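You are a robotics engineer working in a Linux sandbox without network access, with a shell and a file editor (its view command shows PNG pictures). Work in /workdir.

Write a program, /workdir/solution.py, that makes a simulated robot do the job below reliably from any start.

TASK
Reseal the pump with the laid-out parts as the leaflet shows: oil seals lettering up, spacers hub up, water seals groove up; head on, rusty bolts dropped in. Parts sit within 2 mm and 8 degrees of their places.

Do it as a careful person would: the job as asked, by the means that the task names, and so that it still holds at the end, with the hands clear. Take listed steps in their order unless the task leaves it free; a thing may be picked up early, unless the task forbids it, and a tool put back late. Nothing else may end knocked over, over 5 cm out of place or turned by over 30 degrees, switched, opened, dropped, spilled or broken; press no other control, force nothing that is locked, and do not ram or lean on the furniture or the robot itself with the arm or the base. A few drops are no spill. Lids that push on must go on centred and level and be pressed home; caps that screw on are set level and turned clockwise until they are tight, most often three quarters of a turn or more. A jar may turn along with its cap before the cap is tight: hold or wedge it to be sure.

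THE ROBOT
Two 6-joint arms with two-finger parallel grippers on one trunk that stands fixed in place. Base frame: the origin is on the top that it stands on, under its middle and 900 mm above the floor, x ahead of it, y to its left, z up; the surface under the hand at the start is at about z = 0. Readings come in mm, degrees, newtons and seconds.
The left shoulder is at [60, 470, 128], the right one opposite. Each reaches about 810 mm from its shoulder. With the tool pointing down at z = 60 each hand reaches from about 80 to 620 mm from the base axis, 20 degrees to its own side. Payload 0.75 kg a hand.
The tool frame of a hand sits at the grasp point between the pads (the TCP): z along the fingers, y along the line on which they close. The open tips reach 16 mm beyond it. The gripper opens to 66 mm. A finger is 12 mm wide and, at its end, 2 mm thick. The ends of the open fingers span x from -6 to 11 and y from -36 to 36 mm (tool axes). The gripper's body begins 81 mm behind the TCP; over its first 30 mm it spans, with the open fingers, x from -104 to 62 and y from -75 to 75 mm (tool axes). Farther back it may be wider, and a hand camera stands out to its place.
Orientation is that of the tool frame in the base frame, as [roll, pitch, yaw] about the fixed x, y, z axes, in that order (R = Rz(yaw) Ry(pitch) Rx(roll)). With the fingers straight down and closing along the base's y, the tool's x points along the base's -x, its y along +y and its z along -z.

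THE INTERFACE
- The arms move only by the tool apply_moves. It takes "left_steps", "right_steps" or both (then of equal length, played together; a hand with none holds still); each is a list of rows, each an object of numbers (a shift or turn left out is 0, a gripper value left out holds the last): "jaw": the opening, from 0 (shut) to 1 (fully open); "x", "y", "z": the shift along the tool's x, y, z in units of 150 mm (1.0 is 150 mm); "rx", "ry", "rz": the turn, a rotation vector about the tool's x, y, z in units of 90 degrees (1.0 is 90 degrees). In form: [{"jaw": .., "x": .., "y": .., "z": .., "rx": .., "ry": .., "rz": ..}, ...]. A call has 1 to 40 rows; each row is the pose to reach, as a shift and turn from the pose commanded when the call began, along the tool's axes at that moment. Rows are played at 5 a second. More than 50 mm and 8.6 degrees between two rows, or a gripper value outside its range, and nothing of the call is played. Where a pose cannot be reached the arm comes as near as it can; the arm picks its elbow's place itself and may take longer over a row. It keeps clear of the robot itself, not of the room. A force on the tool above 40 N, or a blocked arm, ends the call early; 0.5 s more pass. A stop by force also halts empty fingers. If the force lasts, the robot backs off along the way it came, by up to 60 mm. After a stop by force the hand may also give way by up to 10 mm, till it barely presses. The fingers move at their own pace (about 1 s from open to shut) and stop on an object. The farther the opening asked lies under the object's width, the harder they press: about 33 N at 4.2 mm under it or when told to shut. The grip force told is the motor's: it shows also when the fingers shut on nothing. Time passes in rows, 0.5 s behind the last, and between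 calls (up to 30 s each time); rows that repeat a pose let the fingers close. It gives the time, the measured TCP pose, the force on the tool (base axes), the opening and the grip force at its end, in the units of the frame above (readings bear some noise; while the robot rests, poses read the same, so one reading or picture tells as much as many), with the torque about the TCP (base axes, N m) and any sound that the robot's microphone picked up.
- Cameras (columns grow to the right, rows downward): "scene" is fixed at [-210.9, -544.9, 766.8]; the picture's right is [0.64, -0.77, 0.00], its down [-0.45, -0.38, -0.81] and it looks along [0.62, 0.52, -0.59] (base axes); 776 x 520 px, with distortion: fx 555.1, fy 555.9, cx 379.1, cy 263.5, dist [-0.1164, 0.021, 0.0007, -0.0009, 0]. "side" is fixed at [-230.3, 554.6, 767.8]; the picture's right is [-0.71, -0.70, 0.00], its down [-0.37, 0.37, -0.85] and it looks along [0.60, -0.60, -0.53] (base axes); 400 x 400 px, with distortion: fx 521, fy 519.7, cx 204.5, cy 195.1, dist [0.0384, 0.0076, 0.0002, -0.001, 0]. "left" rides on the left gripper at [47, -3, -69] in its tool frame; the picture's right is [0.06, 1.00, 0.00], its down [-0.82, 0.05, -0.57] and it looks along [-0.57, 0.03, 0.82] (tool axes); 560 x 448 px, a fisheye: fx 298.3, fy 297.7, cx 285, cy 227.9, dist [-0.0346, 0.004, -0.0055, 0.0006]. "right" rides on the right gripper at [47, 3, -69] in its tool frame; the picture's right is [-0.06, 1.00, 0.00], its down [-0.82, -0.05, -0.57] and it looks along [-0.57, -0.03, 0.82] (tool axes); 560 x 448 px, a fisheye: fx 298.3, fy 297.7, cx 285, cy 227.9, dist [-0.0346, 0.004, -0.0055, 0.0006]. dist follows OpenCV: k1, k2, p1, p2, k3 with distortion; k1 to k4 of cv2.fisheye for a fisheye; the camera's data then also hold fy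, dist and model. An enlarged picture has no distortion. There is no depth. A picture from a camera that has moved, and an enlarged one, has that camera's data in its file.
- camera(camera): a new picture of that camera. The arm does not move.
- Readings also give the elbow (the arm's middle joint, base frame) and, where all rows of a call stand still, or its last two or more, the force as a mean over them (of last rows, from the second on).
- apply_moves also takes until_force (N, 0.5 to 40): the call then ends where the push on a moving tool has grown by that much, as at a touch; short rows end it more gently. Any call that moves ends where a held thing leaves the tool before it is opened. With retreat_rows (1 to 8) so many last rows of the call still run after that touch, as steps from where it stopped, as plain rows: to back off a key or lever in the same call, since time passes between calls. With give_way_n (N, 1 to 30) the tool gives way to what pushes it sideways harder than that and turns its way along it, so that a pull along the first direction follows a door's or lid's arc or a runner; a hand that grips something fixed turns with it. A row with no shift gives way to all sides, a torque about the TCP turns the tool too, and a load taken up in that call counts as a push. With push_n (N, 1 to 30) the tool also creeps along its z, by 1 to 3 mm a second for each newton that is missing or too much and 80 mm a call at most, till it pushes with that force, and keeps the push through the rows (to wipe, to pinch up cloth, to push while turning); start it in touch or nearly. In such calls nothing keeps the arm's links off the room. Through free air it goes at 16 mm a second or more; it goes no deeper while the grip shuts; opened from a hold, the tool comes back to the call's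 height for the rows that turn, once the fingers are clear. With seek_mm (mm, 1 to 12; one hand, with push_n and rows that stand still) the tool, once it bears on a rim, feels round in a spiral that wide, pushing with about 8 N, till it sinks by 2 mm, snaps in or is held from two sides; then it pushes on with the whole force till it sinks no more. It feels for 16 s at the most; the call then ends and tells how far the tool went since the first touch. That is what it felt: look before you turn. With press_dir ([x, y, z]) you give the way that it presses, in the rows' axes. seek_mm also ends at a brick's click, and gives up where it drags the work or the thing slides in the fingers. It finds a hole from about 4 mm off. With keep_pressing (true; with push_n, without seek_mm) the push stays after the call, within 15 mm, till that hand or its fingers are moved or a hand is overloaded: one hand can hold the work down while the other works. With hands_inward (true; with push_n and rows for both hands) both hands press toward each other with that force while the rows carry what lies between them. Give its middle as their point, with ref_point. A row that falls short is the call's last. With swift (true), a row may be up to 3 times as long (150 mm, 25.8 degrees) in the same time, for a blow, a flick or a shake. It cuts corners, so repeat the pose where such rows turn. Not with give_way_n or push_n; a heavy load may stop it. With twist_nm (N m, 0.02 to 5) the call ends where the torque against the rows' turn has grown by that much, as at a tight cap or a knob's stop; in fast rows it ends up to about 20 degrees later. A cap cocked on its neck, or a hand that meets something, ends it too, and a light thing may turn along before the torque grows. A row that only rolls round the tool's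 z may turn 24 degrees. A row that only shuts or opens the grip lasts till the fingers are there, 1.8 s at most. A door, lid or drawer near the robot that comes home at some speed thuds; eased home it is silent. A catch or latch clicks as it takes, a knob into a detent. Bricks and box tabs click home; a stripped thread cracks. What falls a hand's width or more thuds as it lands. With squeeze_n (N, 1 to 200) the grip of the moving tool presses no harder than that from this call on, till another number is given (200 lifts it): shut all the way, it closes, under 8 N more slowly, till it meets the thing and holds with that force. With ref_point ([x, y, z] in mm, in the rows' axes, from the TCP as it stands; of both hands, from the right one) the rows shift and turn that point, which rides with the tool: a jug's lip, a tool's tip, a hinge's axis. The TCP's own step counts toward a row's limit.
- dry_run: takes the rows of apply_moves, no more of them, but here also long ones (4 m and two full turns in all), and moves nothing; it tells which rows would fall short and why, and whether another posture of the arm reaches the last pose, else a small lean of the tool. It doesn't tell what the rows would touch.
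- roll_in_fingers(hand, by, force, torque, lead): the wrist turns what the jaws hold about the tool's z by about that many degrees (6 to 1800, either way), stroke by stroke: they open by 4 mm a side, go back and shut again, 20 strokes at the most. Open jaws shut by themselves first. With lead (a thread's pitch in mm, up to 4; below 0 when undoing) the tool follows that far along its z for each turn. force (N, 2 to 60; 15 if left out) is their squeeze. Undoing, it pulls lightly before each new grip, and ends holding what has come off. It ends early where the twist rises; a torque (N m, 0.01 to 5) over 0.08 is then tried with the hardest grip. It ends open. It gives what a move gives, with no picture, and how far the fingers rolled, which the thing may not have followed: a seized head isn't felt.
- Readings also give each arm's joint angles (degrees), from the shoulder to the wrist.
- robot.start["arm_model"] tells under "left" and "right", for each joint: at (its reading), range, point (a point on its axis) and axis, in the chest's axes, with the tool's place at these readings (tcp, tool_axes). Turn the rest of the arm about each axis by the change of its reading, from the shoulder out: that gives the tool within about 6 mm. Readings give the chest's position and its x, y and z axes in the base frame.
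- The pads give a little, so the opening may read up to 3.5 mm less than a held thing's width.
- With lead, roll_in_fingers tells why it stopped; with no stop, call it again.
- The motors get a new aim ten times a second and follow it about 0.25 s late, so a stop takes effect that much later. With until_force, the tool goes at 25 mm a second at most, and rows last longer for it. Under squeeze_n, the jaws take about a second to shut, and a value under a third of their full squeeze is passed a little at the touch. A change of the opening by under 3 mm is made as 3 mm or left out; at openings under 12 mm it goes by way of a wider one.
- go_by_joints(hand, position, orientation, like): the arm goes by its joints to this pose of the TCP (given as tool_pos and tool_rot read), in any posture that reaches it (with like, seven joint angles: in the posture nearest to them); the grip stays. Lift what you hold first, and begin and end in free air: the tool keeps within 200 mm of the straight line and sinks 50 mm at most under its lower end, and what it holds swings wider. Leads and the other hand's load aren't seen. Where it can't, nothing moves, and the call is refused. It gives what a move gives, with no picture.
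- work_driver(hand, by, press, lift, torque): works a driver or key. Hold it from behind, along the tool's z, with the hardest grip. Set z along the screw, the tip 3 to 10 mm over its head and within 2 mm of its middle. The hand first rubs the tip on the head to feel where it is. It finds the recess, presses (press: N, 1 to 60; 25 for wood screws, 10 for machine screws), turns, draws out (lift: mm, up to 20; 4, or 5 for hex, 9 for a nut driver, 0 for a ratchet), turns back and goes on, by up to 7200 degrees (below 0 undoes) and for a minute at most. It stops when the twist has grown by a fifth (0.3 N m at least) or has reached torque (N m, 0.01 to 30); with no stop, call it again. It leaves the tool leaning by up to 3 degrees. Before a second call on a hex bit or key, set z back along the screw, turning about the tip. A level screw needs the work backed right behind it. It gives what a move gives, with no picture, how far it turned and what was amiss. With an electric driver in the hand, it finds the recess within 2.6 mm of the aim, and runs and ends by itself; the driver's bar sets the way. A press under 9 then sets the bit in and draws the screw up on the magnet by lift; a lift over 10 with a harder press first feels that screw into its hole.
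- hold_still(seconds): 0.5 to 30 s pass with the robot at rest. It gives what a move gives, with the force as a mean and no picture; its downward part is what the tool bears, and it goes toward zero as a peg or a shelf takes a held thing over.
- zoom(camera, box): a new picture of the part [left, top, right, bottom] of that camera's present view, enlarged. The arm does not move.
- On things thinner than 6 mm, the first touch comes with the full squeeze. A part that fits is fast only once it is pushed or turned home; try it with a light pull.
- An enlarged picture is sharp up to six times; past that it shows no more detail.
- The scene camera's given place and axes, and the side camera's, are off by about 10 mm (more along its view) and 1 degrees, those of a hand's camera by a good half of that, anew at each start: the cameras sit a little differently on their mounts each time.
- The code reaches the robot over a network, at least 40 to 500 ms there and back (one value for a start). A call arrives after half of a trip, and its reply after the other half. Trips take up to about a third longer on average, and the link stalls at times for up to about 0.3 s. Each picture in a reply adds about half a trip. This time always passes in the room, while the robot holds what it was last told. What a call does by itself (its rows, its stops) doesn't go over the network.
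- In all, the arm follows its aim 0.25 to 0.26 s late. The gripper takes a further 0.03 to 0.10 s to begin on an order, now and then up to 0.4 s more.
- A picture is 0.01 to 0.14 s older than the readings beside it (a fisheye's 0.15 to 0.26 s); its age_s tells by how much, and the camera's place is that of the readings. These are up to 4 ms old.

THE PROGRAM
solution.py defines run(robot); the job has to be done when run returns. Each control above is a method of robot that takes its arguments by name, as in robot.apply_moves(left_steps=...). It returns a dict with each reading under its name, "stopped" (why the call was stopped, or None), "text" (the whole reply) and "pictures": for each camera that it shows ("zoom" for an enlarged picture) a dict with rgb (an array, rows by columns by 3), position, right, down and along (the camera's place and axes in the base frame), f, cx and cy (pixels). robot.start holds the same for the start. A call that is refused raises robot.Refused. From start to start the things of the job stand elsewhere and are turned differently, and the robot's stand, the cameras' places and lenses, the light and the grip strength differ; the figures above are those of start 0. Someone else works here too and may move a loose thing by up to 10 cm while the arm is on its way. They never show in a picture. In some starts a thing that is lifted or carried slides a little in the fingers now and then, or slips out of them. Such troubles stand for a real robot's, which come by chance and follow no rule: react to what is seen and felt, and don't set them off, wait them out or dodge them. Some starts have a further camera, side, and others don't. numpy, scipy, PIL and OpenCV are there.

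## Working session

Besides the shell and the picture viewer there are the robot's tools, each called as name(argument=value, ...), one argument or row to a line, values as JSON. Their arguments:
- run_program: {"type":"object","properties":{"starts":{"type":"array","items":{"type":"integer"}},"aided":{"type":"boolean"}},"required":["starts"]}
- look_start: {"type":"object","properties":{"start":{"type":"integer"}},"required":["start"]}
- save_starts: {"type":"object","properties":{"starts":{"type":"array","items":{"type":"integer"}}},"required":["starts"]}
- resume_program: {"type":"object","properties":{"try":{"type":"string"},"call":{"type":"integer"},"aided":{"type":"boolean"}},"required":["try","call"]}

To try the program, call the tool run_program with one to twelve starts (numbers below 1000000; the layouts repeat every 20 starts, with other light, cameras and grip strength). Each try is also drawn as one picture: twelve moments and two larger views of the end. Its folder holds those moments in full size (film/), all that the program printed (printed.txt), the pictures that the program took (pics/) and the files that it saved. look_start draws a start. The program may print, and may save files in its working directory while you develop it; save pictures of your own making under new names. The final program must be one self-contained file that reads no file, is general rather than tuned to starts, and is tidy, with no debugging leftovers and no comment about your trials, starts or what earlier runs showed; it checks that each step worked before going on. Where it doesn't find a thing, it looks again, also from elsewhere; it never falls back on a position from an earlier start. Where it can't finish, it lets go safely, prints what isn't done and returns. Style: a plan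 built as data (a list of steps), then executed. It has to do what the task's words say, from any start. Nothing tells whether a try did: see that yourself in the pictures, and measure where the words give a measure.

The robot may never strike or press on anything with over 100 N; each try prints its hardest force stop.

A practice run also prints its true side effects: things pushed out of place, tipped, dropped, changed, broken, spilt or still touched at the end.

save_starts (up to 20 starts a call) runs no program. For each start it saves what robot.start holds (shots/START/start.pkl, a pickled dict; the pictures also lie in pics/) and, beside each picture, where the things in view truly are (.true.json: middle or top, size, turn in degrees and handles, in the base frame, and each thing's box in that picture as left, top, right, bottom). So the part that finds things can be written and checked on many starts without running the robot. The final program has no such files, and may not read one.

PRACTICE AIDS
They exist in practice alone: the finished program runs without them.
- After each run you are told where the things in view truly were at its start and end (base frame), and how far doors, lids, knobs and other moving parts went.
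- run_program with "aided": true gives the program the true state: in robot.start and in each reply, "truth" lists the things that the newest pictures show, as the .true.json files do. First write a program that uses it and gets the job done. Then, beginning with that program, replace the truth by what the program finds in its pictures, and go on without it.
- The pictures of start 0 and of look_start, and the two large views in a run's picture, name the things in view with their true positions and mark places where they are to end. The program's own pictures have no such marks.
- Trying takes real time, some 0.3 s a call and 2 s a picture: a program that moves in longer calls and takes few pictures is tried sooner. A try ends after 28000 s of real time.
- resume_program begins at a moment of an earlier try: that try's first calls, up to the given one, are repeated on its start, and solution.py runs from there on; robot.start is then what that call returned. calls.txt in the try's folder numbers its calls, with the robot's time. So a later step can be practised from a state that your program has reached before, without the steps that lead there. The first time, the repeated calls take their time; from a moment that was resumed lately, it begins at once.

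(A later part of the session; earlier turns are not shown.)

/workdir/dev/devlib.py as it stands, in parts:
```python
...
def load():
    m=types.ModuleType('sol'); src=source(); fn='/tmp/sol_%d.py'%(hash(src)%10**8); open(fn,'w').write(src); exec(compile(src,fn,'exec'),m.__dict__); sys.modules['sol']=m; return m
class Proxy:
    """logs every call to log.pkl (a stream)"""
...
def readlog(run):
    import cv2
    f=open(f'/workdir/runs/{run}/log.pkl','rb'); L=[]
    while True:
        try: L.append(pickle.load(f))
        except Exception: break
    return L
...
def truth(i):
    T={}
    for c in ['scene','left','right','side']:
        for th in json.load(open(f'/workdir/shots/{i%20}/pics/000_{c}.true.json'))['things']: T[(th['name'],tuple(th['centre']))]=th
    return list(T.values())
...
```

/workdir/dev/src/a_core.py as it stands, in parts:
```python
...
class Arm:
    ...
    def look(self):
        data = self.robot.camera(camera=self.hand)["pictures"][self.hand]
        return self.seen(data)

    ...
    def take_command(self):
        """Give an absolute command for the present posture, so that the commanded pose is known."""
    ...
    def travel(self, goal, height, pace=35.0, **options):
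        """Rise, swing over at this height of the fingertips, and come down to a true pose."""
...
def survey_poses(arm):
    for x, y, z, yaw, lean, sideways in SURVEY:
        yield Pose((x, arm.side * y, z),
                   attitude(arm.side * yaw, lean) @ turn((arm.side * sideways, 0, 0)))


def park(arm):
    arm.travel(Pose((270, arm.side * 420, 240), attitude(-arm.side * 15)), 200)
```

```bash
cd /workdir; cat dev/src/b_edges.py dev/src/c_parts.py dev/src/d_map.py
```

```text
# ---------------------------------------------------------------- fitting outlines to pictures

class Outline:
    """Points of a thing's edges, with tangents, outward directions and expected contrast.

    contrast is 1 where the inside is darker, -1 where it is lighter, 0 where either may be.
    """

    def __init__(self, points, tangents, outward, visible=True, contrast=0, group=0):
        count = len(points)
        self.points = np.asarray(points, float)
        self.tangents = np.broadcast_to(tangents, (count, 3))
        self.outward = np.broadcast_to(outward, (count, 3))
        self.visible = np.broadcast_to(visible, count)
        self.contrast = np.broadcast_to(contrast, count)
        self.group = np.broadcast_to(group, count)

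    @staticmethod
    def join(parts, pose=None):
        whole = Outline(*(np.concatenate([getattr(p, name) for p in parts]) for name in (
            "points", "tangents", "outward", "visible", "contrast", "group")))
        if pose is not None:
            whole.points = pose(whole.points)
            whole.tangents, whole.outward = whole.tangents @ pose.rot.T, whole.outward @ pose.rot.T
        return whole

    def in_picture(self, picture):
        """Pixels of the points and the outward normals there."""
        uv = picture.project(self.points)
        along = unit(picture.project(self.points + 0.1 * self.tangents) - uv)
        normal = along[:, ::-1] * [1, -1]
        out = picture.project(self.points + 0.1 * self.outward) - uv
        return uv, normal * np.where(np.sum(normal * out, 1) < 0, -1, 1)[:, None]


def spokes(count):
    angle = np.arange(count) * 2 * math.pi / count
    return np.c_[np.cos(angle), np.sin(angle), np.zeros(count)]


def circle(centre, radius, count, hole=False, **options):
    """A level circle; for a hole, its outside is toward the centre."""
    out = spokes(count)
    return Outline(centre + radius * out, out[:, [1, 0, 2]] * [-1, 1, 0], -out if hole else out, **options)


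def segment(a, b, outward, count, **options):
    a, b = np.asarray(a, float), np.asarray(b, float)
    return Outline(a + ((np.arange(count) + 0.5) / count)[:, None] * (b - a), unit(b - a), outward, **options)


def at_level(points, eye, z):
    """Where the lines of sight to these points cross a level."""
    return eye + (points - eye) * ((z - eye[2]) / (points[..., 2] - eye[2]))[..., None]


def edge_channels(picture):
    """Brightness on a scale that evens out shade, and yellowness."""
    if not hasattr(picture, "channels"):
        rgb = cv2.GaussianBlur(picture.rgb.astype(np.float32), (0, 0), 0.8)
        green, blue = rgb[..., 1], rgb[..., 2]
        picture.channels = np.dstack([rgb.mean(2), (green - blue) / (green + blue + 25)])
    return picture.channels


def edge_profiles(picture, outline, reach, yellow):
    """How well an edge fits at each whole offset along each point's normal."""
    uv, normal = outline.in_picture(picture)
    offsets = np.arange(-reach - 3, reach + 4)
    tangent = normal[:, ::-1] * [1, -1]
    grid = uv[:, None] + offsets[:, None] * normal[:, None]
    values = np.mean([picture.sample(edge_channels(picture), grid + k * tangent[:, None])
                      for k in (-3, -1.5, 0, 1.5, 3)], 0)
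    slope = values[:, 3:-1] - values[:, 1:-3] + 0.5 * (values[:, 4:] - values[:, :-4])
    level = ndimage.maximum_filter1d(values[..., 0], 15, axis=1)[:, 2:-2] + 12
    light = slope[..., 0] / level
    contrast = outline.contrast[:, None]
    strength = np.where(contrast == 0, np.abs(light), light * contrast)
    if yellow:
        strength = np.hypot(np.maximum(strength, 0), yellow * slope[..., 1])
    return uv, normal, strength, outline.visible & picture.shows(uv, 5)


def edge_points(picture, outline, reach, yellow, least):
    """The picture's edges nearest to an outline: pixels, normals and weights."""
    uv, normal, strength, usable = edge_profiles(picture, outline, reach, yellow)
    inner = strength[:, 1:-1]
    peak = (inner >= strength[:, :-2]) & (inner > strength[:, 2:]) & (inner > least)
    offsets = np.arange(-reach, reach + 1)
    merit = peak * np.sqrt(np.abs(inner)) * np.exp(-0.5 * (offsets / (0.7 * reach)) ** 2)
    rows, best = np.arange(len(uv)), merit.argmax(1)
    a, b, c = (strength[rows, best + k] for k in range(3))
    offset = offsets[best] + np.clip(0.5 * (a - c) / np.minimum(a - 2 * b + c, -1e-9), -0.5, 0.5)
    weight = usable * peak[rows, best] * np.minimum(1, np.abs(b) / (3 * least))
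    return uv + offset[:, None] * normal, normal, weight, usable


class Fit:
    """Parameters that lay an outline on the pictures' edges, and the share of it found there."""

    def __init__(self, pictures, model, start, spread, reaches=(10, 6, 4, 3), yellow=0.0, least=0.05,
                 prior=None):
        x, spread = np.array(start, float), np.array(spread, float)
        prior = x.copy() if prior is None else np.array(prior, float)
        for reach in reaches:
            outlines = [model(x, p) for p in pictures]
            found = [edge_points(p, o, reach, yellow, least) for p, o in zip(pictures, outlines)]
            target, normal, weight, usable = (np.concatenate(v) for v in zip(*found))

            def misses(values):
                uv = np.concatenate([p.project(model(values, p).points) for p in pictures])
                return np.sum((uv - target) * normal, 1)

            base, origin = misses(x), x.copy()
            slopes = np.array([np.clip((misses(x + 0.01 * d) - base) * 100, -60, 60)
                               for d in np.eye(len(x))]).T
            for scale in np.geomspace(reach / 2, max(0.6, reach / 6), 6):
                miss = base + slopes @ (x - origin)
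                w = weight / (1 + (miss / scale) ** 2) ** 2 / 4
                information = slopes.T @ (w[:, None] * slopes) + np.diag(spread ** -2)
                x = x - np.linalg.solve(information, slopes.T @ (w * miss) + (x - prior) / spread ** 2)
        self.x, self.miss = x, base + slopes @ (x - origin)
        self.hit, self.usable = weight * (np.abs(self.miss) < 1.5), usable
        self.group = np.concatenate([o.group for o in outlines])
        self.deviation = np.sqrt(np.diag(np.linalg.inv(information)))
        self.share = self.hit.sum() / max(usable.sum(), 10)

    def share_of(self, group):
        mine = self.group == group
        return self.hit[mine].sum() / max(self.usable[mine].sum(), 3)


def gradients(picture, step):
    """Shade-free brightness and yellowness gradients of the picture shrunk by a whole factor."""
    cache = picture.__dict__.setdefault("gradients", {})
    if step not in cache:
        small = cv2.GaussianBlur(edge_channels(picture), (0, 0), 0.6 * step)[::step, ::step].copy()
        small[..., 0] = np.log(small[..., 0] + 12)
        cache[step] = [cv2.Sobel(small, cv2.CV_32F, 1 - k, k) / 4 for k in (0, 1)]
    return cache[step]


def shift_scores(picture, outline, reach, step, yellow=0.0, cap=0.15):
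    """How well an outline fits when shifted over a square of pixels; also the shifts."""
    uv, normal = outline.in_picture(picture)
    count = math.ceil(reach / step)
    border = 2 * count + 1
    gx, gy = (np.pad(g, ((border, border), (border, border), (0, 0))) for g in gradients(picture, step))
    total = np.zeros((2 * count + 1, 2 * count + 1), np.float32)
    used = np.flatnonzero(outline.visible & picture.shows(uv, -reach))
    for k in used:
        u, v = np.round(uv[k] / step).astype(int) + border
        window = np.s_[v - count:v + count + 1, u - count:u + count + 1]
        (nx, ny), contrast = normal[k], outline.contrast[k]
        across = nx * gx[window] + ny * gy[window]
        along = np.abs(nx * gy[window] - ny * gx[window])
        value = (across[..., 0] * contrast if contrast else np.abs(across[..., 0])) - along[..., 0]
        if yellow:
            value = value + yellow * (np.abs(across[..., 1]) - along[..., 1])
        total += np.clip(value / cap, -0.5, 1)
    return total / max(len(used), 10), np.arange(-count, count + 1) * step


def best_shift(picture, outline, anchor, reach, step, **options):
    """The level shift (mm) that best lays an outline on the picture, and its score."""
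    scale = picture.focal[0] / norm(anchor - picture.camera.p)
    scores, shifts = shift_scores(picture, outline, reach * scale, step, **options)
    row, column = np.unravel_index(scores.argmax(), scores.shape)
    moved = picture.on_level(picture.project(anchor) + [shifts[column], shifts[row]], anchor[2])
    return moved - anchor, float(scores.max())
# ---------------------------------------------------------------- the parts' shapes

PLUNGER_RADIUS = 6.0
PLUNGERS = vec((0, -30, 14.5), (0, 0, 21.5), (0, 30, 18))
HOLES = vec((22, -54, 0), (22, 54, 0), (-22, -54, 0), (-22, 54, 0), (-22, 0, 0))
HOLE_RADIUS = 3.0
BOSS_HEIGHT = 24.0

# Rings as stacked tubes of (outer radius, inner radius, foot, top).
TUBES = {
    "oil seal": [(10.0, 6.2, 0, 4.6)],
    "water seal": [(10.5, 6.4, 0, 5.3)],
    "spacer": [(13.0, 6.35, 0, 2.9), (9.2, 7.9, 2.9, 8.3)],
}


def radial(points):
    return np.hypot(points[..., 0], points[..., 1])


def hidden_by(tubes, points, eye):
    """Which points are hidden from an eye above by upright tubes round the origin."""
    hidden = np.zeros(len(points), bool)
    for outer, inner, foot, top in tubes:
        for z in np.linspace(foot, top, 5):
            r = radial(at_level(points, eye, z))
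            hidden |= (z > points[:, 2] + 0.2) & (r < outer - 0.05) & (r > inner + 0.05)
    return hidden


def ring_outline(shape, pose, picture, count=48):
    """A ring's rims; group 0 is its contour, 1 its bore's contour, 2 the creases on it."""
    eye, tubes = pose.inv()(picture.camera.p), TUBES[shape]
    dark = 0 if shape == "spacer" else 1
    facing = spokes(count) @ eye
    parts = []
    for level, (outer, inner, foot, top) in enumerate(tubes):
        for radius, hole in ((outer, False), (inner, True)):
            for z in (foot, top):
                rim = circle(z * UP, radius, count, hole)
                wall_seen = (facing > radius) != hole
                contour = (wall_seen if z == foot else ~wall_seen) & (level == 0)
                rim.visible = (wall_seen | (z == top)) & ~hidden_by(tubes, rim.points, eye)
                rim.contrast, rim.group = contour * dark, np.where(contour, int(hole), 2)
                parts.append(rim)
    return Outline.join(parts, pose)


def tilted(x):
    """A pose from three shifts and two tilts."""
    return Pose(x[:3], turn((x[3], x[4], 0)))


def holes_outline(pose, height=0.0, radius=HOLE_RADIUS):
    return Outline.join([circle(hole + height * UP, radius, 24, contrast=1, group=k)
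                         for k, hole in enumerate(HOLES)], pose)


def plunger_outline(top, picture, length=10.0):
    """The face, the chamfer's foot and the flanks of a plunger."""
    toward = unit((picture.camera.p - top) * [1, 1, 0])
    side = np.cross(UP, toward)
    parts = [circle(top, 5.2, 36), circle(top - 0.8 * UP, PLUNGER_RADIUS, 36, group=1)]
    for s in (side, -side):
        parts.append(segment(top + PLUNGER_RADIUS * s - UP, top + PLUNGER_RADIUS * s - length * UP, s, 10, group=2))
    return Outline.join(parts)
# ---------------------------------------------------------------- the map of the bench

class Map:
    """The bench top from above, a pixel a millimetre, as the median of hand-camera pictures."""

    LOW, HIGH = vec(110, -420), vec(680, 520)

    def __init__(self, pictures, z=3.0, low=LOW, high=HIGH):
        self.low = np.floor(low)
        x, y = np.mgrid[self.low[0]:high[0], self.low[1]:high[1]]
        grid = np.dstack([x, y, np.full_like(x, z)])
        layers = np.full((len(pictures),) + x.shape + (3,), np.nan, np.float16)
        for layer, picture in zip(layers, pictures):
            uv, sight = picture.project(grid), grid - picture.camera.p
            seen = (picture.shows(uv) & (unit(sight)[..., 2] < -0.6)
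                    & (picture.sample(picture.arm.open_view, uv) > 0))
            if seen.sum() > 500:
                values = np.log(picture.sample(picture.rgb, uv)[seen] + 8.0)
                layer[seen] = values - np.median(values, 0)
        self.views = np.isfinite(layers[..., 0]).sum(0)
        layers.sort(0)
        middle = [np.take_along_axis(layers, k[None, ..., None], 0)[0].astype(np.float32)
                  for k in (np.maximum(self.views - 1, 0) // 2, self.views // 2)]
        self.colour = np.nan_to_num(np.mean(middle, 0))
```

```bash
cd /workdir; cat dev/devlib.py dev/exp1.py dev/exp2.py dev/pics.py
```

```text
import sys, pickle, time, os, glob, types, builtins, json
import numpy as np
np.set_printoptions(suppress=True,linewidth=200,precision=2)
def source(): return '\n\n'.join(open(f).read().rstrip()+'\n' for f in sorted(glob.glob('/workdir/dev/src/*.py')))
def load():
    m=types.ModuleType('sol'); src=source(); fn='/tmp/sol_%d.py'%(hash(src)%10**8); open(fn,'w').write(src); exec(compile(src,fn,'exec'),m.__dict__); sys.modules['sol']=m; return m
class Proxy:
    """logs every call to log.pkl (a stream)"""
    def __init__(s,robot):
        s._r=robot; s.start=robot.start; s.Refused=robot.Refused; s._f=open('log.pkl','wb'); s.n=0; s._dump(('start',{},robot.start)); s.out=open('out.txt','w')
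    def _dump(s,e):
        import cv2
        n,k,r=e; r=dict(r)
        if r.get('pictures'): r['pictures']={c:dict(p,rgb=cv2.imencode('.png',p['rgb'],[cv2.IMWRITE_PNG_COMPRESSION,1])[1]) for c,p in r['pictures'].items()}
        pickle.dump((n,k,r),s._f); s._f.flush()
    def say(s,*a): builtins.print('[%d]'%s.n,*a,file=s.out,flush=True)
    def __getattr__(s,name):
        def f(**k):
            t=time.time(); r=getattr(s._r,name)(**k); s.n+=1; s._dump((name,k,dict(r,real=time.time()-t)))
            if r.get('stopped'): s.say('STOPPED',r['stopped'])
            return r
        return f
def readlog(run):
    import cv2
    f=open(f'/workdir/runs/{run}/log.pkl','rb'); L=[]
    while True:
        try: L.append(pickle.load(f))
        except Exception: break
    return L
def dec(r):
    import cv2
    r=dict(r)
    if r.get('pictures'): r['pictures']={c:dict(p,rgb=cv2.imdecode(p['rgb'],1)) for c,p in r['pictures'].items()}
    return r
class Fake:
    def __init__(s,L): s.start=dec(L[0][2]); s.Refused=Exception
def rebuild(S,run,upto=None):
    """arms and pictures of a logged run (pictures carry .n, the call number)"""
    L=readlog(run); rb=Fake(L); arms={h:S.Arm(rb,h) for h in S.HANDS}; P=[]
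    for n,(name,k,r) in enumerate(L[:upto]):
        if n==0: continue
        if 'left_tool_pos' in r:
            for a in arms.values(): a.note(r)
        if name in('camera','zoom') and k['camera'] in arms:
            p=S.Picture(list(dec(r)['pictures'].values())[0],arms[k['camera']]); p.n=n; P.append(p)
    return L,arms,P
def truth(i):
    T={}
    for c in ['scene','left','right','side']:
        for th in json.load(open(f'/workdir/shots/{i%20}/pics/000_{c}.true.json'))['things']: T[(th['name'],tuple(th['centre']))]=th
    return list(T.values())
def calibrated(S,run,upto=None):
    """rebuild + calibration from the first 20 survey pictures, cached"""
    L,arms,P=rebuild(S,run,upto); f=f'/workdir/runs/{run}/cal.pkl'
    if not os.path.exists(f):
        sv=[]
        for h in S.HANDS: sv+=[p for p in P if p.arm is arms[h] and p.dist is not None][:len(S.SURVEY)]
        X=S.calibrate(list(arms.values()),sv); savecal(arms.values(),f,X)
    loadcal(S,arms.values(),f)
    for p in P: p.locate()
    for a in arms.values():
        own=[p for p in P if p.arm is a and p.dist is not None][:len(S.SURVEY)]
        if len(own)==len(S.SURVEY): a.open_view=S.open_view(own)
    return L,arms,P
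def savecal(arms,f,X=None):
    pickle.dump(dict({a.hand:(a.offset,a.mount.p,a.mount.rot,a.given_mount.p,a.given_mount.rot,a.given_bias) for a in arms},X=X),open(f,'wb'))
def loadcal(S,arms,f):
    C=pickle.load(open(f,'rb'))
    for a in arms:
        c=C[a.hand]; a.offset=c[0]; a.mount=S.Pose(c[1],c[2]); a.given_mount=S.Pose(c[3],c[4]); a.given_bias=c[5]
    return C.get('X')
def show(ims,out='/tmp/m.png',cols=2,scale=1.0):
    sys.path.insert(0,'/workdir'); from mont import mont
    mont([np.ascontiguousarray(np.clip(i[...,::-1] if i.ndim==3 else i,0,255).astype(np.uint8)) for i in ims],out,cols,scale)
def gam(im,g=0.55): return (255*(np.clip(im,0,255)/255.)**g).astype(np.uint8)
def draw(p,outs,g=0.55,im=None,col=(0,255,0),sc=1):
    import cv2
    if im is None:
        im=gam(p.rgb,g).copy()
        if sc!=1: im=cv2.resize(im,None,fx=sc,fy=sc,interpolation=cv2.INTER_CUBIC)
    for o in (outs if isinstance(outs,list) else [outs]):
        for u,v in zip(p.project(o.points),o.visible):
            if v and np.abs(u).max()<3000: cv2.circle(im,tuple(np.int32(((u+0.5)*sc-0.5)*8).tolist()),8,col,-1,cv2.LINE_AA,3)
    return im
def commands(S,L,hand):
    """commanded pose after each call, None where unknown"""
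    from scipy.spatial.transform import Rotation
    out=[]; c=None
    for name,k,r in L:
        if name=='go_by_joints' and k['hand']==hand: c=S.Pose(k['position'],Rotation.from_euler('xyz',k['orientation'],degrees=True).as_matrix())
        if name=='apply_moves' and hand+'_steps' in k and c is not None:
            w=k[hand+'_steps'][-1]; c=c@S.Pose(150*np.array([w[a] for a in 'xyz']),S.turn(90*np.array([w['r'+a] for a in 'xyz'])))
            if r['stopped'] or 'out of reach' in r['text']: c=None
        out.append(c)
    return out
import sys; sys.path.insert(0,'/workdir/dev')
from devlib import *
S=load()
from sol import vec,UP,Pose,attitude,pose_at,unit,norm
PAD=vec(2.8,0,16)
def see_ring(r,a,shape,guess,reach=6):
    p=a.zoom([guess+2*UP],15+reach)
    d,sc=S.best_shift(p,S.ring_outline(shape,Pose(guess,np.eye(3)),p),guess,reach,3,yellow=shape=='spacer')
    f=S.Fit([p],lambda x,p:S.ring_outline(shape,S.tilted(x),p),np.r_[guess+d,0,0],[2,2,.1,2,2],yellow=float(shape=='spacer'))
    r.say('ring',f.x,round(sc,2),round(f.share,2),f.deviation); return f.x[:3]
def in_hand(r,a,shape,h,rough=False):
    p=a.zoom([a.true_pose()(h.p)],17)
    T=p.tool
    m=lambda x,p:S.ring_outline(shape,T@Pose(x[:3],h.rot@S.turn((x[3],x[4],0))),p)
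    f=S.Fit([p],m,np.r_[h.p,0,0],[1.5,1,1,3,3],reaches=(20,14,8,5,3),yellow=float(shape=='spacer'))
    r.say('in hand',f.x,round(f.share,2),f.deviation,'jaw',a.jaw); return Pose(f.x[:3],h.rot@S.turn((f.x[3],f.x[4],0))),p
def pick(r,a,shape,guess,squeeze,yaw=-90,lean=0):
    rot=attitude(yaw,lean); d=unit(PAD-a.mount.p)
    a.travel(pose_at(guess,PAD+d*22,rot),125,jaw=36)
    c=see_ring(r,a,shape,guess)
    w=2*S.TUBES[shape][0][0]; z=4.2 if shape=='spacer' else 0
    a.follow([(a.above(pose_at(c+z*UP,PAD,rot),10),20,True)],jaw=w+9); r.say('above',a.lacking(PAD,c+z*UP)[1])
    a.align(PAD,c+z*UP,1.0); r.say('aligned',a.lacking(PAD,c+z*UP)[1])
    a.lower(PAD,z or -1.5); r.say('down',a.true_pose()(PAD)-c,a.reading[a.hand+'_ft_force'])
    a.grip(0,squeeze_n=squeeze); r.say('gripped',a.true_pose()(PAD)-c,a.jaw,a.reading[a.hand+'_gripper_force'])
    h=a.true_pose().inv()@Pose(c,np.eye(3)); h.p[1]=0; r.say('expect',h.p)
    a.move(a.true_pose().shifted(25*UP))
    return in_hand(r,a,shape,h)[0]
def try_on(r,a,shape,h,top,off):
    rot=S.swing((attitude(-90,0)@h.rot)[:,2],UP)@attitude(-90,0)
    a.travel(pose_at(top+22*UP,h.p,rot),120)
    p=a.zoom([top],14)
    g=S.Fit([p],lambda x,p:S.plunger_outline(x,p),top,[1,1,0.3],reaches=(20,12,6,4,3),least=0.03); r.say('plunger',g.x,g.share); top=g.x
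    a.follow([(a.above(pose_at(top+off,h.p,rot),4),8,True)])
    n=r.n; ok=a.align(h.p,top+off,0.25); r.say('align',ok,r.n-n,a.lacking(h.p,top+off)[1],'bias',a.bias)
    a.zoom([top],17)
    a.lower(h.p,top[2]-3,1.5); r.say('OFF',off,'now',a.true_pose()(h.p)-top,a.reading[a.hand+'_ft_force'])
    a.zoom([top],17)
    a.lower(h.p,top[2]+22,8)
    h2=in_hand(r,a,shape,h)[0]
    return h2,top
def run(robot):
    r=Proxy(robot); arms=[S.Arm(r,h) for h in S.HANDS]; L,R=arms
    loadcal(S,arms,'/workdir/runs/006_start0/cal.pkl'); savecal(arms,'cal.pkl')
    L.take_command(); S.park(R)
    pump=vec(390,207.8,81.2); top=pump+S.PLUNGERS[0]
    for shape,guess,sq in (('oil seal',(355,96,0),10),('spacer',(289,26,0),15),('water seal',(491,49,0),2)):
        r.say('=====',shape); guess=vec(*guess)
        h=pick(r,L,shape,guess,sq,lean=-10*(shape=='water seal'))
        if shape=='water seal': guess=vec(400,60,0)
        for off in ((0,0,0),(0.6,0,0),(-0.6,0,0),(0,0.6,0),(0,-0.6,0),(1.1,0,0),(-1.1,0,0),(0,1.1,0),(0,-1.1,0)):
            h2,_=try_on(r,L,shape,h,top,vec(*off))
            moved=S.angle_between(h2.rot[:,2],h.rot[:,2])>3 or norm(h2.p-h.p)>0.8
            r.say('RESULT',shape,off,'moved' if moved else 'ok'); h=h2
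            last=off==(0,-1.1,0)
            if moved or last:
                rot=attitude(-90,0); L.travel(pose_at(guess+5*UP,h.p,rot),125); L.lower(h.p,0); L.grip(36,squeeze_n=200); L.move(L.true_pose().shifted(20*UP))
                if not last: h=pick(r,L,shape,guess,sq)
import sys; sys.path.insert(0,'/workdir/dev')
from exp1 import *
def pick(r,a,shape,guess,squeeze,yaw=-90,lean=0):
    rot=attitude(yaw,lean); d=unit(PAD-a.mount.p)
    a.travel(pose_at(guess,PAD+d*22,rot),125,jaw=36)
    c=see_ring(r,a,shape,guess)
    w=2*S.TUBES[shape][0][0]; z=4.2 if shape=='spacer' else 0
    a.follow([(a.above(pose_at(c+z*UP,PAD,rot),10),20,True)],jaw=w+9)
    a.align(PAD,c+z*UP,1.0)
    a.lower(PAD,z or -1.5); r.say('down',a.true_pose()(PAD)-c)
    if shape=='water seal':
        want=squeeze; ask=want
        for i in range(5):
            a.grip(ask,squeeze_n=200); r.say('jaw',ask,a.jaw,a.reading['left_gripper_force'])
            if abs(a.jaw-want)<0.25: break
            a.grip(want+4)
    else: a.grip(0,squeeze_n=squeeze)
    r.say('gripped',a.true_pose()(PAD)-c,a.jaw,a.reading[a.hand+'_gripper_force'])
    h=a.true_pose().inv()@Pose(c,np.eye(3)); h.p[1]=0; r.say('expect',h.p)
    a.move(a.true_pose().shifted(25*UP))
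    return in_hand(r,a,shape,h)[0]
def hook(r,a,shape,h,top,off,T=22):
    level=S.swing((attitude(-90,0)@h.rot)[:,2],UP)@attitude(-90,0); low=vec(0,-1,0)
    at=lambda c,z,t: pose_at(top+off+c*low+z*UP,h.p,S.turn(np.cross(UP,low)*t)@level)
    a.travel(at(2,9,T),112)
    p=a.zoom([top],17)
    a.align(h.p,at(2,2.2,T)(h.p),0.7,4); r.say('aligned',a.lacking(h.p,at(2,2.2,T)(h.p))[1])
    a.move(at(2,2.2,T),at(-1.2,-.3,T),at(-1.2,-1.8,T/2),at(-.8,-4,2),at(0,-7,0),pace=1.5)
    e=a.true_pose()(h.p)-top
    a.zoom([top],17)
    a.move(at(0,20,0),pace=6)
    h2=in_hand(r,a,shape,h)[0]
    r.say('RESULT',shape,off,'end',e,'tilt',round(S.angle_between(h2.rot[:,2],h.rot[:,2]),1),'slid',h2.p-h.p)
    return h2
def run(robot):
    r=Proxy(robot); arms=[S.Arm(r,h) for h in S.HANDS]; L,R=arms
    loadcal(S,arms,'/workdir/runs/006_start0/cal.pkl'); savecal(arms,'cal.pkl')
    L.take_command(); S.park(R)
    pump=vec(390.25,207.4,81.2); top=pump+S.PLUNGERS[0]
    for shape,guess,sq in (('oil seal',(355,96,0),12),('spacer',(289,25,0),15),('water seal',(491,50,0),20.0)):
        r.say('=====',shape); guess=vec(*guess)
        h=pick(r,L,shape,guess,sq,lean=-5*(shape=='water seal'))
        if shape=='water seal': guess=vec(400,60,0)
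        offs=((0,0,0),(1,0,0),(-1,0,0),(0,1,0),(0,-1,0),(0,0,1),(0,0,-1),(0,0,0))
        for i,off in enumerate(offs):
            h2=hook(r,L,shape,h,top,vec(*off))
            moved=S.angle_between(h2.rot[:,2],-S.vec(0,0,1))>12 or norm(h2.p-h.p)>1.5; h=h2
            last=i==len(offs)-1
            if moved or last:
                rot=attitude(-90,0); L.travel(pose_at(guess+5*UP,h.p,rot),125); L.lower(h.p,0); L.grip(36,squeeze_n=200); L.move(L.true_pose().shifted(20*UP))
                if not last: h=pick(r,L,shape,guess,sq)
import sys; sys.path.insert(0,'/workdir/dev')
from devlib import *
import cv2
run=sys.argv[1]; L=readlog(run); sel=sys.argv[2] if len(sys.argv)>2 else '0-9999'
cols=int(sys.argv[3]) if len(sys.argv)>3 else 5; sc=float(sys.argv[4]) if len(sys.argv)>4 else 0.6
ns=[]
for s in sel.split(','):
    a=s.split('-'); ns+=range(int(a[0]),min(int(a[-1])+1,len(L)))
ims=[]
for n in ns:
    if L[n][2].get('pictures') and n:
        im=gam(list(dec(L[n][2])['pictures'].values())[0]['rgb']).copy()
        im=cv2.copyMakeBorder(im,0,max(0,560-im.shape[0]),0,max(0,560-im.shape[1]),0)[:560,:560].copy()
        cv2.putText(im,str(n),(8,34),0,1.2,(0,80,255),3); ims.append(im)
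show(ims,'/tmp/m.png',cols,sc)
```

```bash
cd /workdir; cat dev/exp3.py dev/exp4.py dev/exp4b.py; ls runs; cat mont.py; ls start0/pics; python - <<'E'
import sys; sys.path.insert(0,'dev')
from devlib import *
for t in truth(0): print(t)
E
```

```text
import sys; sys.path.insert(0,'/workdir/dev')
from exp1 import *
def which(robot):
    import os; return int(os.getcwd().split('start')[-1])
def head_outline(x):
    pose=Pose((x[0],x[1],0),S.rot_z(x[2]))
    return S.Outline.join([S.holes_outline(pose,24,3.3)]+[S.circle(pose(h+24*UP),6,24,group=5) for h in S.HOLES])
def run(robot):
    r=Proxy(robot); arms=[S.Arm(r,h) for h in S.HANDS]; L,R=arms; st=which(robot)
    loadcal(S,arms,f'/workdir/runs/006_start{st}/cal.pkl'); savecal(arms,'cal.pkl')
    L.take_command(); R.take_command(); S.park(R); T=truth(st)
    d=unit(PAD-L.mount.p)
    if st in (0,1):
        for name in ('oil seal','water seal','clean brass spacer','rusty bolt'):
            c=min((vec(*t['centre']) for t in T if t['name']==name),key=lambda c:norm(c[:2]-(300,40))); c[2]=2
            r.say('====',name,c)
            for yaw,lean,far in ((-60,30,25),(-60,10,25),(-60,-10,25),(-30,-25,35),(-20,-40,60)):
                pose=pose_at(c,PAD+d*far,attitude(yaw,lean))
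                if L.margin(L.joints(pose))<0: r.say('skip',yaw,lean); continue
                L.travel(pose,130,jaw=60); L.zoom([c],24 if 'bolt' in name else 16); r.say(name,yaw,lean)
        return
    t=[t for t in T if 'head' in t['name']][0]; c=vec(*t['centre']); c[2]=0
    ax=t['yaw'] if abs(S.wrap(t['yaw']+35))<90 else t['yaw']+180
    L.travel(pose_at(c+24*UP,PAD+d*60,attitude(ax,0)),130,jaw=66); p=L.zoom([c+24*UP],70)
    x0=vec(c[0],c[1],t['yaw']-90); sh,sc=S.best_shift(p,head_outline(x0),c+24*UP,8,2); x0[:2]+=sh[:2]
    f=S.Fit([p],lambda x,p:head_outline(x),x0,[3,3,3]); r.say('head',f.x,f.share,sc)
    H=Pose((f.x[0],f.x[1],0),S.rot_z(f.x[2]+90)); lean=-12
    along=S.heading(H.rot[:,0]); along=along if abs(S.wrap(along+35))<90 else along+180
    lean=-25
    pt=H(vec(0,0,37)); goal=pose_at(pt,PAD,attitude(along,lean)); L.travel(goal.shifted(8*UP),80,jaw=42); L.move(goal,pace=5); L.grip(0,squeeze_n=200)
    r.say('held',L.jaw,H.inv()(L.true_pose()(PAD)),L.q); L.look(); h=L.true_pose().inv()@H; L.load=9.; q0=L.q.copy()
    def jog(j,dq,pace=6):
        q=L.q.copy(); q[j]+=dq; st=L.follow([(q,pace,False)]); L.load,w=0,L.load; sag=L.droop(L.q)[0]; L.load=w
        r.say('joint',j,dq,'err',L.q-q,'extra',L.kin.inverse(L.command,L.q)-L.q-sag,'F',L.reading['left_ft_force'],'z %.0f'%(L.true_pose()@h).p[2]); return st
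    jog(1,0)
    for dq in (-3,-3,-4,-8,-8,3,-3):
        if jog(1,dq): return
    for dq in (4,8,-4,4):
        if jog(2,dq): return
    for j in (3,4,0):
        for dq in (4,-4): jog(j,dq)
    show=Pose((380,100,250),S.rot_z(-90-along)@goal.rot); q=L.joints(show); r.say(q,L.q)
    qq=q.copy(); qq[2]=L.q[2]
    if L.follow([(qq,15,False),(q,15,False)]): return
    r.say('show',L.true_pose().p-show.p,L.jaw); L.look()
    for j in (1,2,3,4):
        for dq in (4,-4): jog(j,dq)
    under=(L.true_pose()@h).p
    for lean in (-85,-100,-115):
        pose=pose_at(under,PAD+unit(PAD-R.mount.p)*70,attitude(70,lean)); q=R.joints(pose); r.say('margin',R.margin(q),q,pose.p)
        if q is None or pose.p[2]<90: continue
        R.travel(pose,150); R.look(); R.zoom([under],60)
import sys; sys.path.insert(0,'/workdir/dev')
from exp3 import *
def grasp_for(L,H):
    best=None
    for flip in (0,180):
        for lean in range(-42,1,3):
            for dy in (-15,-8,0,8,15):
                for roll in (-10,-5,0,5,10):
                    rot=H.rot@S.rot_z(flip)@S.turn((roll,0,0))@attitude(dy,lean); g=pose_at(H(vec(0,0,38)),PAD,rot); q=L.joints(g)
                    if L.margin(q)<3: continue
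                    cost=max(0,75-q[2])+0.3*abs(lean)+0.5*abs(dy)+0.9*abs(roll)
                    if best is None or cost<best[0]: best=(cost,g,q,(flip,lean,dy,roll))
    return best[1:]
def run(robot):
    r=Proxy(robot); arms=[S.Arm(r,h) for h in S.HANDS]; L,R=arms; st=which(robot)
    loadcal(S,arms,f'/workdir/runs/006_start{st}/cal.pkl'); savecal(arms,'cal.pkl')
    L.take_command(); R.take_command(); S.park(R); T=truth(st); d=unit(PAD-L.mount.p)
    t=[t for t in T if 'head' in t['name']][0]; c=vec(*t['centre']); c[2]=0; x0=vec(c[0],c[1],t['yaw']-90)
    def grab(x0):
        H=Pose((x0[0],x0[1],0),S.rot_z(x0[2]+90)); c=H.p; out=S.heading(c-L.kin.shoulder)
        for lean in (0,-10,-20,-30):
            v=pose_at(c+24*UP,PAD+d*80,attitude(out,lean))
            if L.margin(L.joints(v))>10 and L.joints(v)[2]>50: break
        L.travel(v,130,jaw=66); p=L.zoom([c+24*UP],85); x0=x0.copy()
        sh,sc=S.best_shift(p,head_outline(x0),c+24*UP,20,2); x0[:2]+=sh[:2]
        f=S.Fit([p],lambda x,p:head_outline(x),x0,[3,3,3]); r.say('head',f.x,f.share,sc)
        H=Pose((f.x[0],f.x[1],0),S.rot_z(f.x[2]+90)); goal,q,how=grasp_for(L,H); r.say('grasp',how,q)
        L.travel(Pose(goal.p-30*goal.rot[:,2],goal.rot),90,jaw=42); L.move(goal,pace=6); L.grip(0,squeeze_n=200)
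        r.say('held',L.jaw,H.inv()(L.true_pose()(PAD))); L.look(); return f.x,L.true_pose().inv()@H
    for variant in ('run1','run2','joints','fast'):
        x0,h=grab(x0); q0=L.q.copy(); W=11.
        def cmd(q,lead):
            J=L.kin.jacobian(q,S.TIP)[2]*57.3/1000
            return L.kin.forward(q+L.droop(q)[0]+vec(*lead[:6])+lead[6]*W*J/vec(1,3.6,4,1.0,1.5,1))
        def level(q):
            q=q.copy(); a=L.kin.forward(q0).rot
            for _ in range(3):
                J=L.kin.jacobian(q,S.TIP)[3:,3:]; q[3:]+=np.linalg.solve(J,S.turn_of(a@L.kin.forward(q).rot.T))
            return q
        rate={'run1':1.0,'run2':2.0,'fast':3.0,'joints':2}[variant]; rows=[]; q=q0.copy()
        if variant.startswith('run'):
            J=L.kin.jacobian(q,S.TIP)[2]
            for k in range(int(2/rate)):
                q[1]-=rate; q[2]+=rate*J[1]/J[2]; q=level(q); rows.append(cmd(q,(0,-0.9,0.3,0,0,0,0)))
        n=int(14/rate)
        for k in range(n):
            q[1]-=rate; q=level(q); rows.append(cmd(q,(0,-1.4,-0.3,0,0,0,1)))
        if variant=='joints':
            from scipy.spatial.transform import Rotation
            pose=rows[-1]; L.note(r.go_by_joints(hand='left',position=pose.p.tolist(),orientation=Rotation.from_matrix(pose.rot).as_euler('xyz',degrees=True).tolist(),like=L.reading['left_joint angles'])); L.command=pose
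            if L.reading['stopped']: L.take_command()
        else: L.play(rows,[None]*len(rows))
        r.say('RESULT',variant,'dq',L.q-q0,'err',L.q-q,'F',L.reading['left_ft_force'],'head',(L.true_pose()@h).p); L.look()
        z=(L.true_pose()@h).p[2]; rows=[]; q1=L.q.copy(); n=int(abs(q1[1]-q0[1])/1.5)+2
        for k in range(1,n+1): rows.append(cmd(level(q1+(q0-q1)*k/n),(0,1.2,0,0,0,0,1)))
        rows+=[cmd(q0,(0,0.5,0,0,0,0,.5)),cmd(q0,(0,0.5,0,0,0,0,0))]; L.play(rows,[None]*len(rows)); L.grip(45); e=(L.true_pose()@h); r.say('back',e.p); x0[:2]=e.p[:2]
        g=L.true_pose(); L.move(Pose(g.p-40*g.rot[:,2],g.rot),pace=12)
import sys; sys.path.insert(0,'/workdir/dev')
from exp3 import *
def grasp_for(L,H):
    best=None
    for flip in (0,180):
        for lean in range(-42,1,3):
            for dy in (-15,-8,0,8,15):
                for roll in (-10,-5,0,5,10):
                    rot=H.rot@S.rot_z(flip)@S.turn((roll,0,0))@attitude(dy,lean); g=pose_at(H(vec(0,0,38)),PAD,rot); q=L.joints(g)
                    if L.margin(q)<3: continue
                    cost=max(0,75-q[2])+0.3*abs(lean)+0.5*abs(dy)+0.9*abs(roll)
                    if best is None or cost<best[0]: best=(cost,g,q,(flip,lean,dy,roll))
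    return best[1:]
def run(robot):
    r=Proxy(robot); arms=[S.Arm(r,h) for h in S.HANDS]; L,R=arms; st=which(robot)
    loadcal(S,arms,f'/workdir/runs/006_start{st}/cal.pkl'); savecal(arms,'cal.pkl')
    L.take_command(); R.take_command(); S.park(R); T=truth(st); d=unit(PAD-L.mount.p)
    t=[t for t in T if 'head' in t['name']][0]; c=vec(*t['centre']); c[2]=0; x0=vec(c[0],c[1],t['yaw']-90)
    def grab(x0):
        H=Pose((x0[0],x0[1],0),S.rot_z(x0[2]+90)); c=H.p; out=S.heading(c-L.kin.shoulder)
        for lean in (0,-10,-20,-30):
            v=pose_at(c+24*UP,PAD+d*80,attitude(out,lean))
            if L.margin(L.joints(v))>10 and L.joints(v)[2]>50: break
        L.travel(v,130,jaw=66); p=L.zoom([c+24*UP],85); x0=x0.copy()
        sh,sc=S.best_shift(p,head_outline(x0),c+24*UP,20,2); x0[:2]+=sh[:2]
        f=S.Fit([p],lambda x,p:head_outline(x),x0,[3,3,3]); r.say('head',f.x,f.share,sc)
        H=Pose((f.x[0],f.x[1],0),S.rot_z(f.x[2]+90)); goal,q,how=grasp_for(L,H); r.say('grasp',how,q)
        L.travel(Pose(goal.p-30*goal.rot[:,2],goal.rot),90,jaw=42); L.move(goal,pace=6); L.grip(0,squeeze_n=200)
        r.say('held',L.jaw,H.inv()(L.true_pose()(PAD))); L.look(); return f.x,L.true_pose().inv()@H
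    x0,h=grab(x0); g=L.true_pose()
    for dx in (-70,-140,-210,-270):
        L.move(g.shifted(vec(dx,-10,0)),pace=10); q0=L.q.copy(); c=L.q+L.droop(L.q)[0]
        r.say('=== reach %.0f'%norm((L.true_pose()(PAD)-L.kin.shoulder)[:2]),q0)
        def step(d,n=2):
            nonlocal c
            c=c+vec(*d,0,0,0); st=L.play([L.kin.forward(c)]*n,[None]*n)
            r.say(d,'q',(L.q-q0)[1:5],'extra',(c-L.q-L.droop(L.q)[0])[1:5],'F',L.reading['left_ft_force'],'z %.0f'%(L.true_pose()@h).p[2]); return st
        step((0,-2,-0.9))
        for i in range(10):
            if step((0,-.5,0)) or L.q[1]-q0[1]<-2: break
002_start0
003_start0
004_start0
004_start1
005_start0
006_start0
006_start1
006_start14
006_start8
007_start0
008_start0
009_start0
009_start1
010_start0
010_start1
010_start8
011_start0
012_start0
013_start0
013_start1
013_start14
013_start8
014_start0
014_start1
014_start8
015_start8
016_start8
017_start8
018_start0
018_start8
019_start8
import sys, cv2, numpy as np
def mont(files, out, cols=2, scale=1.0):
    ims=[cv2.imread(f) if isinstance(f,str) else f for f in files]
    if scale!=1: ims=[cv2.resize(i,None,fx=scale,fy=scale,interpolation=cv2.INTER_AREA if scale<1 else cv2.INTER_CUBIC) for i in ims]
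    h=max(i.shape[0] for i in ims); w=max(i.shape[1] for i in ims)
    rows=(len(ims)+cols-1)//cols
    M=np.zeros((rows*h,cols*w,3),np.uint8)
    for k,i in enumerate(ims):
        if i.ndim==2: i=np.dstack([i]*3)
        M[k//cols*h:k//cols*h+i.shape[0],k%cols*w:k%cols*w+i.shape[1]]=i
    cv2.imwrite(out,M)
if __name__=='__main__':
    mont(sys.argv[4:],sys.argv[1],int(sys.argv[2]),float(sys.argv[3]))
000_left.json
000_left.png
000_right.json
000_right.png
000_scene.json
000_scene.png
000_side.json
000_side.png
{'name': 'oil seal', 'centre': [211.0, -197.0, 2.0], 'size': [20.0, 20.0, 5.0], 'yaw': 63.0, 'tilt': 0, 'foot_top_z': [0.0, 5.0], 'box': [301, 288, 311, 296]}
{'name': 'oil seal', 'centre': [441.0, 84.0, 2.0], 'size': [20.0, 20.0, 5.0], 'yaw': 178.0, 'tilt': 0, 'foot_top_z': [0.0, 5.0], 'box': [131, 300, 141, 308]}
{'name': 'oil seal', 'centre': [355.0, 98.0, 2.0], 'size': [20.0, 20.0, 5.0], 'yaw': 126.0, 'tilt': 0, 'foot_top_z': [0.0, 5.0], 'box': [153, 324, 163, 333]}
{'name': 'clean brass spacer', 'centre': [289.0, 27.0, 4.0], 'size': [26.0, 26.0, 8.0], 'yaw': -12.0, 'tilt': 0, 'foot_top_z': [0.0, 9.0], 'box': [200, 322, 213, 333]}
{'name': 'clean brass spacer', 'centre': [439.0, 29.0, 4.0], 'size': [26.0, 26.0, 8.0], 'yaw': 81.0, 'tilt': 0, 'foot_top_z': [0.0, 9.0], 'box': [150, 287, 163, 297]}
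{'name': 'scuffed brass spacer', 'centre': [371.0, -260.0, 4.0], 'size': [26.0, 26.0, 8.0], 'yaw': -100.0, 'tilt': 0, 'foot_top_z': [0.0, 9.0], 'box': [261, 243, 272, 252]}
{'name': 'water seal', 'centre': [343.0, -88.0, 4.0], 'size': [21.0, 21.0, 5.0], 'yaw': -48.0, 'tilt': 11, 'foot_top_z': [0.0, 9.0], 'box': [221, 282, 231, 290]}
{'name': 'water seal', 'centre': [491.0, 51.0, 3.0], 'size': [21.0, 21.0, 5.0], 'yaw': 167.0, 'tilt': 0, 'foot_top_z': [0.0, 5.0]}
{'name': 'water seal', 'centre': [265.0, -181.0, 3.0], 'size': [21.0, 21.0, 5.0], 'yaw': -9.0, 'tilt': 0, 'foot_top_z': [0.0, 5.0], 'box': [276, 280, 286, 287]}
{'name': 'brass pump head', 'centre': [550.0, -29.0, 24.0], 'size': [132.0, 58.0, 48.0], 'yaw': -9.0, 'tilt': 0, 'foot_top_z': [0.0, 48.0], 'box': [123, 240, 170, 277]}
{'name': 'rusty bolt', 'centre': [423.0, -32.0, 4.0], 'size': [10.0, 10.0, 40.0], 'yaw': -19.0, 'tilt': 87, 'foot_top_z': [-2.0, 10.0], 'box': [176, 273, 187, 288]}
{'name': 'rusty bolt', 'centre': [350.0, 10.0, 4.0], 'size': [10.0, 10.0, 40.0], 'yaw': 0.0, 'tilt': 87, 'foot_top_z': [-2.0, 10.0], 'box': [184, 300, 199, 313]}
{'name': 'rusty bolt', 'centre': [278.0, -18.0, 4.0], 'size': [10.0, 10.0, 40.0], 'yaw': -179.0, 'tilt': 87, 'foot_top_z': [-2.0, 10.0], 'box': [218, 312, 235, 325]}
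{'name': 'rusty bolt', 'centre': [223.0, 19.0, 4.0], 'size': [10.0, 10.0, 40.0], 'yaw': -124.0, 'tilt': 87, 'foot_top_z': [-2.0, 10.0], 'box': [224, 338, 245, 346]}
{'name': 'rusty bolt', 'centre': [215.0, -69.0, 4.0], 'size': [10.0, 10.0, 40.0], 'yaw': -72.0, 'tilt': 87, 'foot_top_z': [-2.0, 10.0], 'box': [262, 312, 273, 329]}
{'name': 'right pump plunger', 'centre': [390.0, 180.0, 84.0], 'moves': 'slides', 'axis': [0.0, 0.0, 1.0], 'now': -3.5, 'shut_open': [-4.0, 4.0]}
```

View /workdir/start0/pics/000_scene.png

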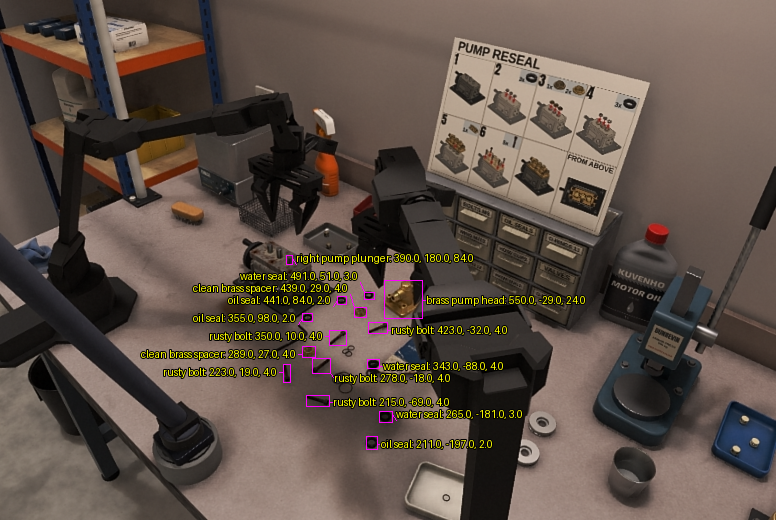

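```bash
cd /workdir; cat > dev/exp5.py <<'E'
import sys; sys.path.insert(0,'/workdir/dev')
from devlib import *
S=load()
def run(robot):
    r=Proxy(robot); arms=[S.Arm(r,h) for h in S.HANDS]; L,R=arms
    for a in arms: a.take_command()
    P=[]
    S.park(R)
    for a in arms:
        for pose in S.survey_poses(a):
            a.travel(pose,150); P.append(a.look())
        S.park(a)
E
cp dev/exp5.py solution.py; python - <<'E'
import sys; sys.path.insert(0,'/workdir/dev')
from devlib import *
L=readlog('006_start0')
for i,(n,k,r) in enumerate(L): print(i,n,list(k.keys()), len(k.get('left_steps',k.get('right_steps',[]))), r.get('time'), round(r.get('real',0),1))
E
```

```text
0 start [] 0 0.0 0
1 apply_moves ['left_steps'] 15 3.8 3.2
2 apply_moves ['right_steps'] 8 6.3 2.5
3 camera ['camera'] 0 None 2.5
4 apply_moves ['right_steps'] 14 10.4 3.9
5 camera ['camera'] 0 None 1.6
6 apply_moves ['right_steps'] 11 13.8 2.7
7 camera ['camera'] 0 None 2.2
8 apply_moves ['right_steps'] 17 18.5 4.7
9 camera ['camera'] 0 None 1.7
10 apply_moves ['right_steps'] 12 22.2 3.7
11 camera ['camera'] 0 None 2.6
12 apply_moves ['right_steps'] 14 26.2 3.9
13 camera ['camera'] 0 None 1.9
14 apply_moves ['right_steps'] 9 29.2 2.8
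15 camera ['camera'] 0 None 2.5
16 apply_moves ['right_steps'] 14 33.2 3.9
17 camera ['camera'] 0 None 2.0
18 apply_moves ['right_steps'] 12 36.9 3.6
19 camera ['camera'] 0 None 3.1
20 apply_moves ['right_steps'] 22 42.6 5.8
21 camera ['camera'] 0 None 2.2
22 apply_moves ['right_steps'] 12 46.3 3.8
23 apply_moves ['right_steps'] 2 47.5 1.2
24 camera ['camera'] 0 None 1.6
25 zoom ['camera', 'box'] 0 None 1.7
26 apply_moves ['right_steps'] 2 49.8 1.4
27 camera ['camera'] 0 None 1.7
28 zoom ['camera', 'box'] 0 None 1.7
29 apply_moves ['right_steps'] 2 52.4 1.7
30 camera ['camera'] 0 None 1.6
31 zoom ['camera', 'box'] 0 None 1.4
32 apply_moves ['right_steps'] 2 55.1 2.3
33 apply_moves ['right_steps'] 10 57.9 3.0
34 apply_moves ['left_steps'] 10 60.7 2.7
35 camera ['camera'] 0 None 2.2
36 apply_moves ['left_steps'] 14 64.8 4.1
37 camera ['camera'] 0 None 1.6
38 apply_moves ['left_steps'] 11 68.2 3.1
39 camera ['camera'] 0 None 2.3
40 apply_moves ['left_steps'] 17 72.8 3.8
41 camera ['camera'] 0 None 1.7
42 apply_moves ['left_steps'] 12 76.5 3.4
43 camera ['camera'] 0 None 2.2
44 apply_moves ['left_steps'] 14 80.6 3.0
45 camera ['camera'] 0 None 1.6
46 apply_moves ['left_steps'] 9 83.7 2.2
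47 camera ['camera'] 0 None 2.1
48 apply_moves ['left_steps'] 14 87.7 3.2
49 camera ['camera'] 0 None 1.6
50 apply_moves ['left_steps'] 12 91.4 3.5
51 camera ['camera'] 0 None 2.6
52 apply_moves ['left_steps'] 22 97.2 4.6
53 camera ['camera'] 0 None 2.2
54 apply_moves ['left_steps'] 12 100.8 3.1
55 apply_moves ['left_steps'] 2 102.1 1.1
56 camera ['camera'] 0 None 1.5
57 zoom ['camera', 'box'] 0 None 1.9
58 apply_moves ['left_steps'] 2 104.7 1.7
59 camera ['camera'] 0 None 1.6
60 zoom ['camera', 'box'] 0 None 1.5
61 apply_moves ['left_steps'] 2 107.0 1.3
62 camera ['camera'] 0 None 1.6
63 zoom ['camera', 'box'] 0 None 1.5
64 apply_moves ['left_steps'] 2 109.8 2.3
```

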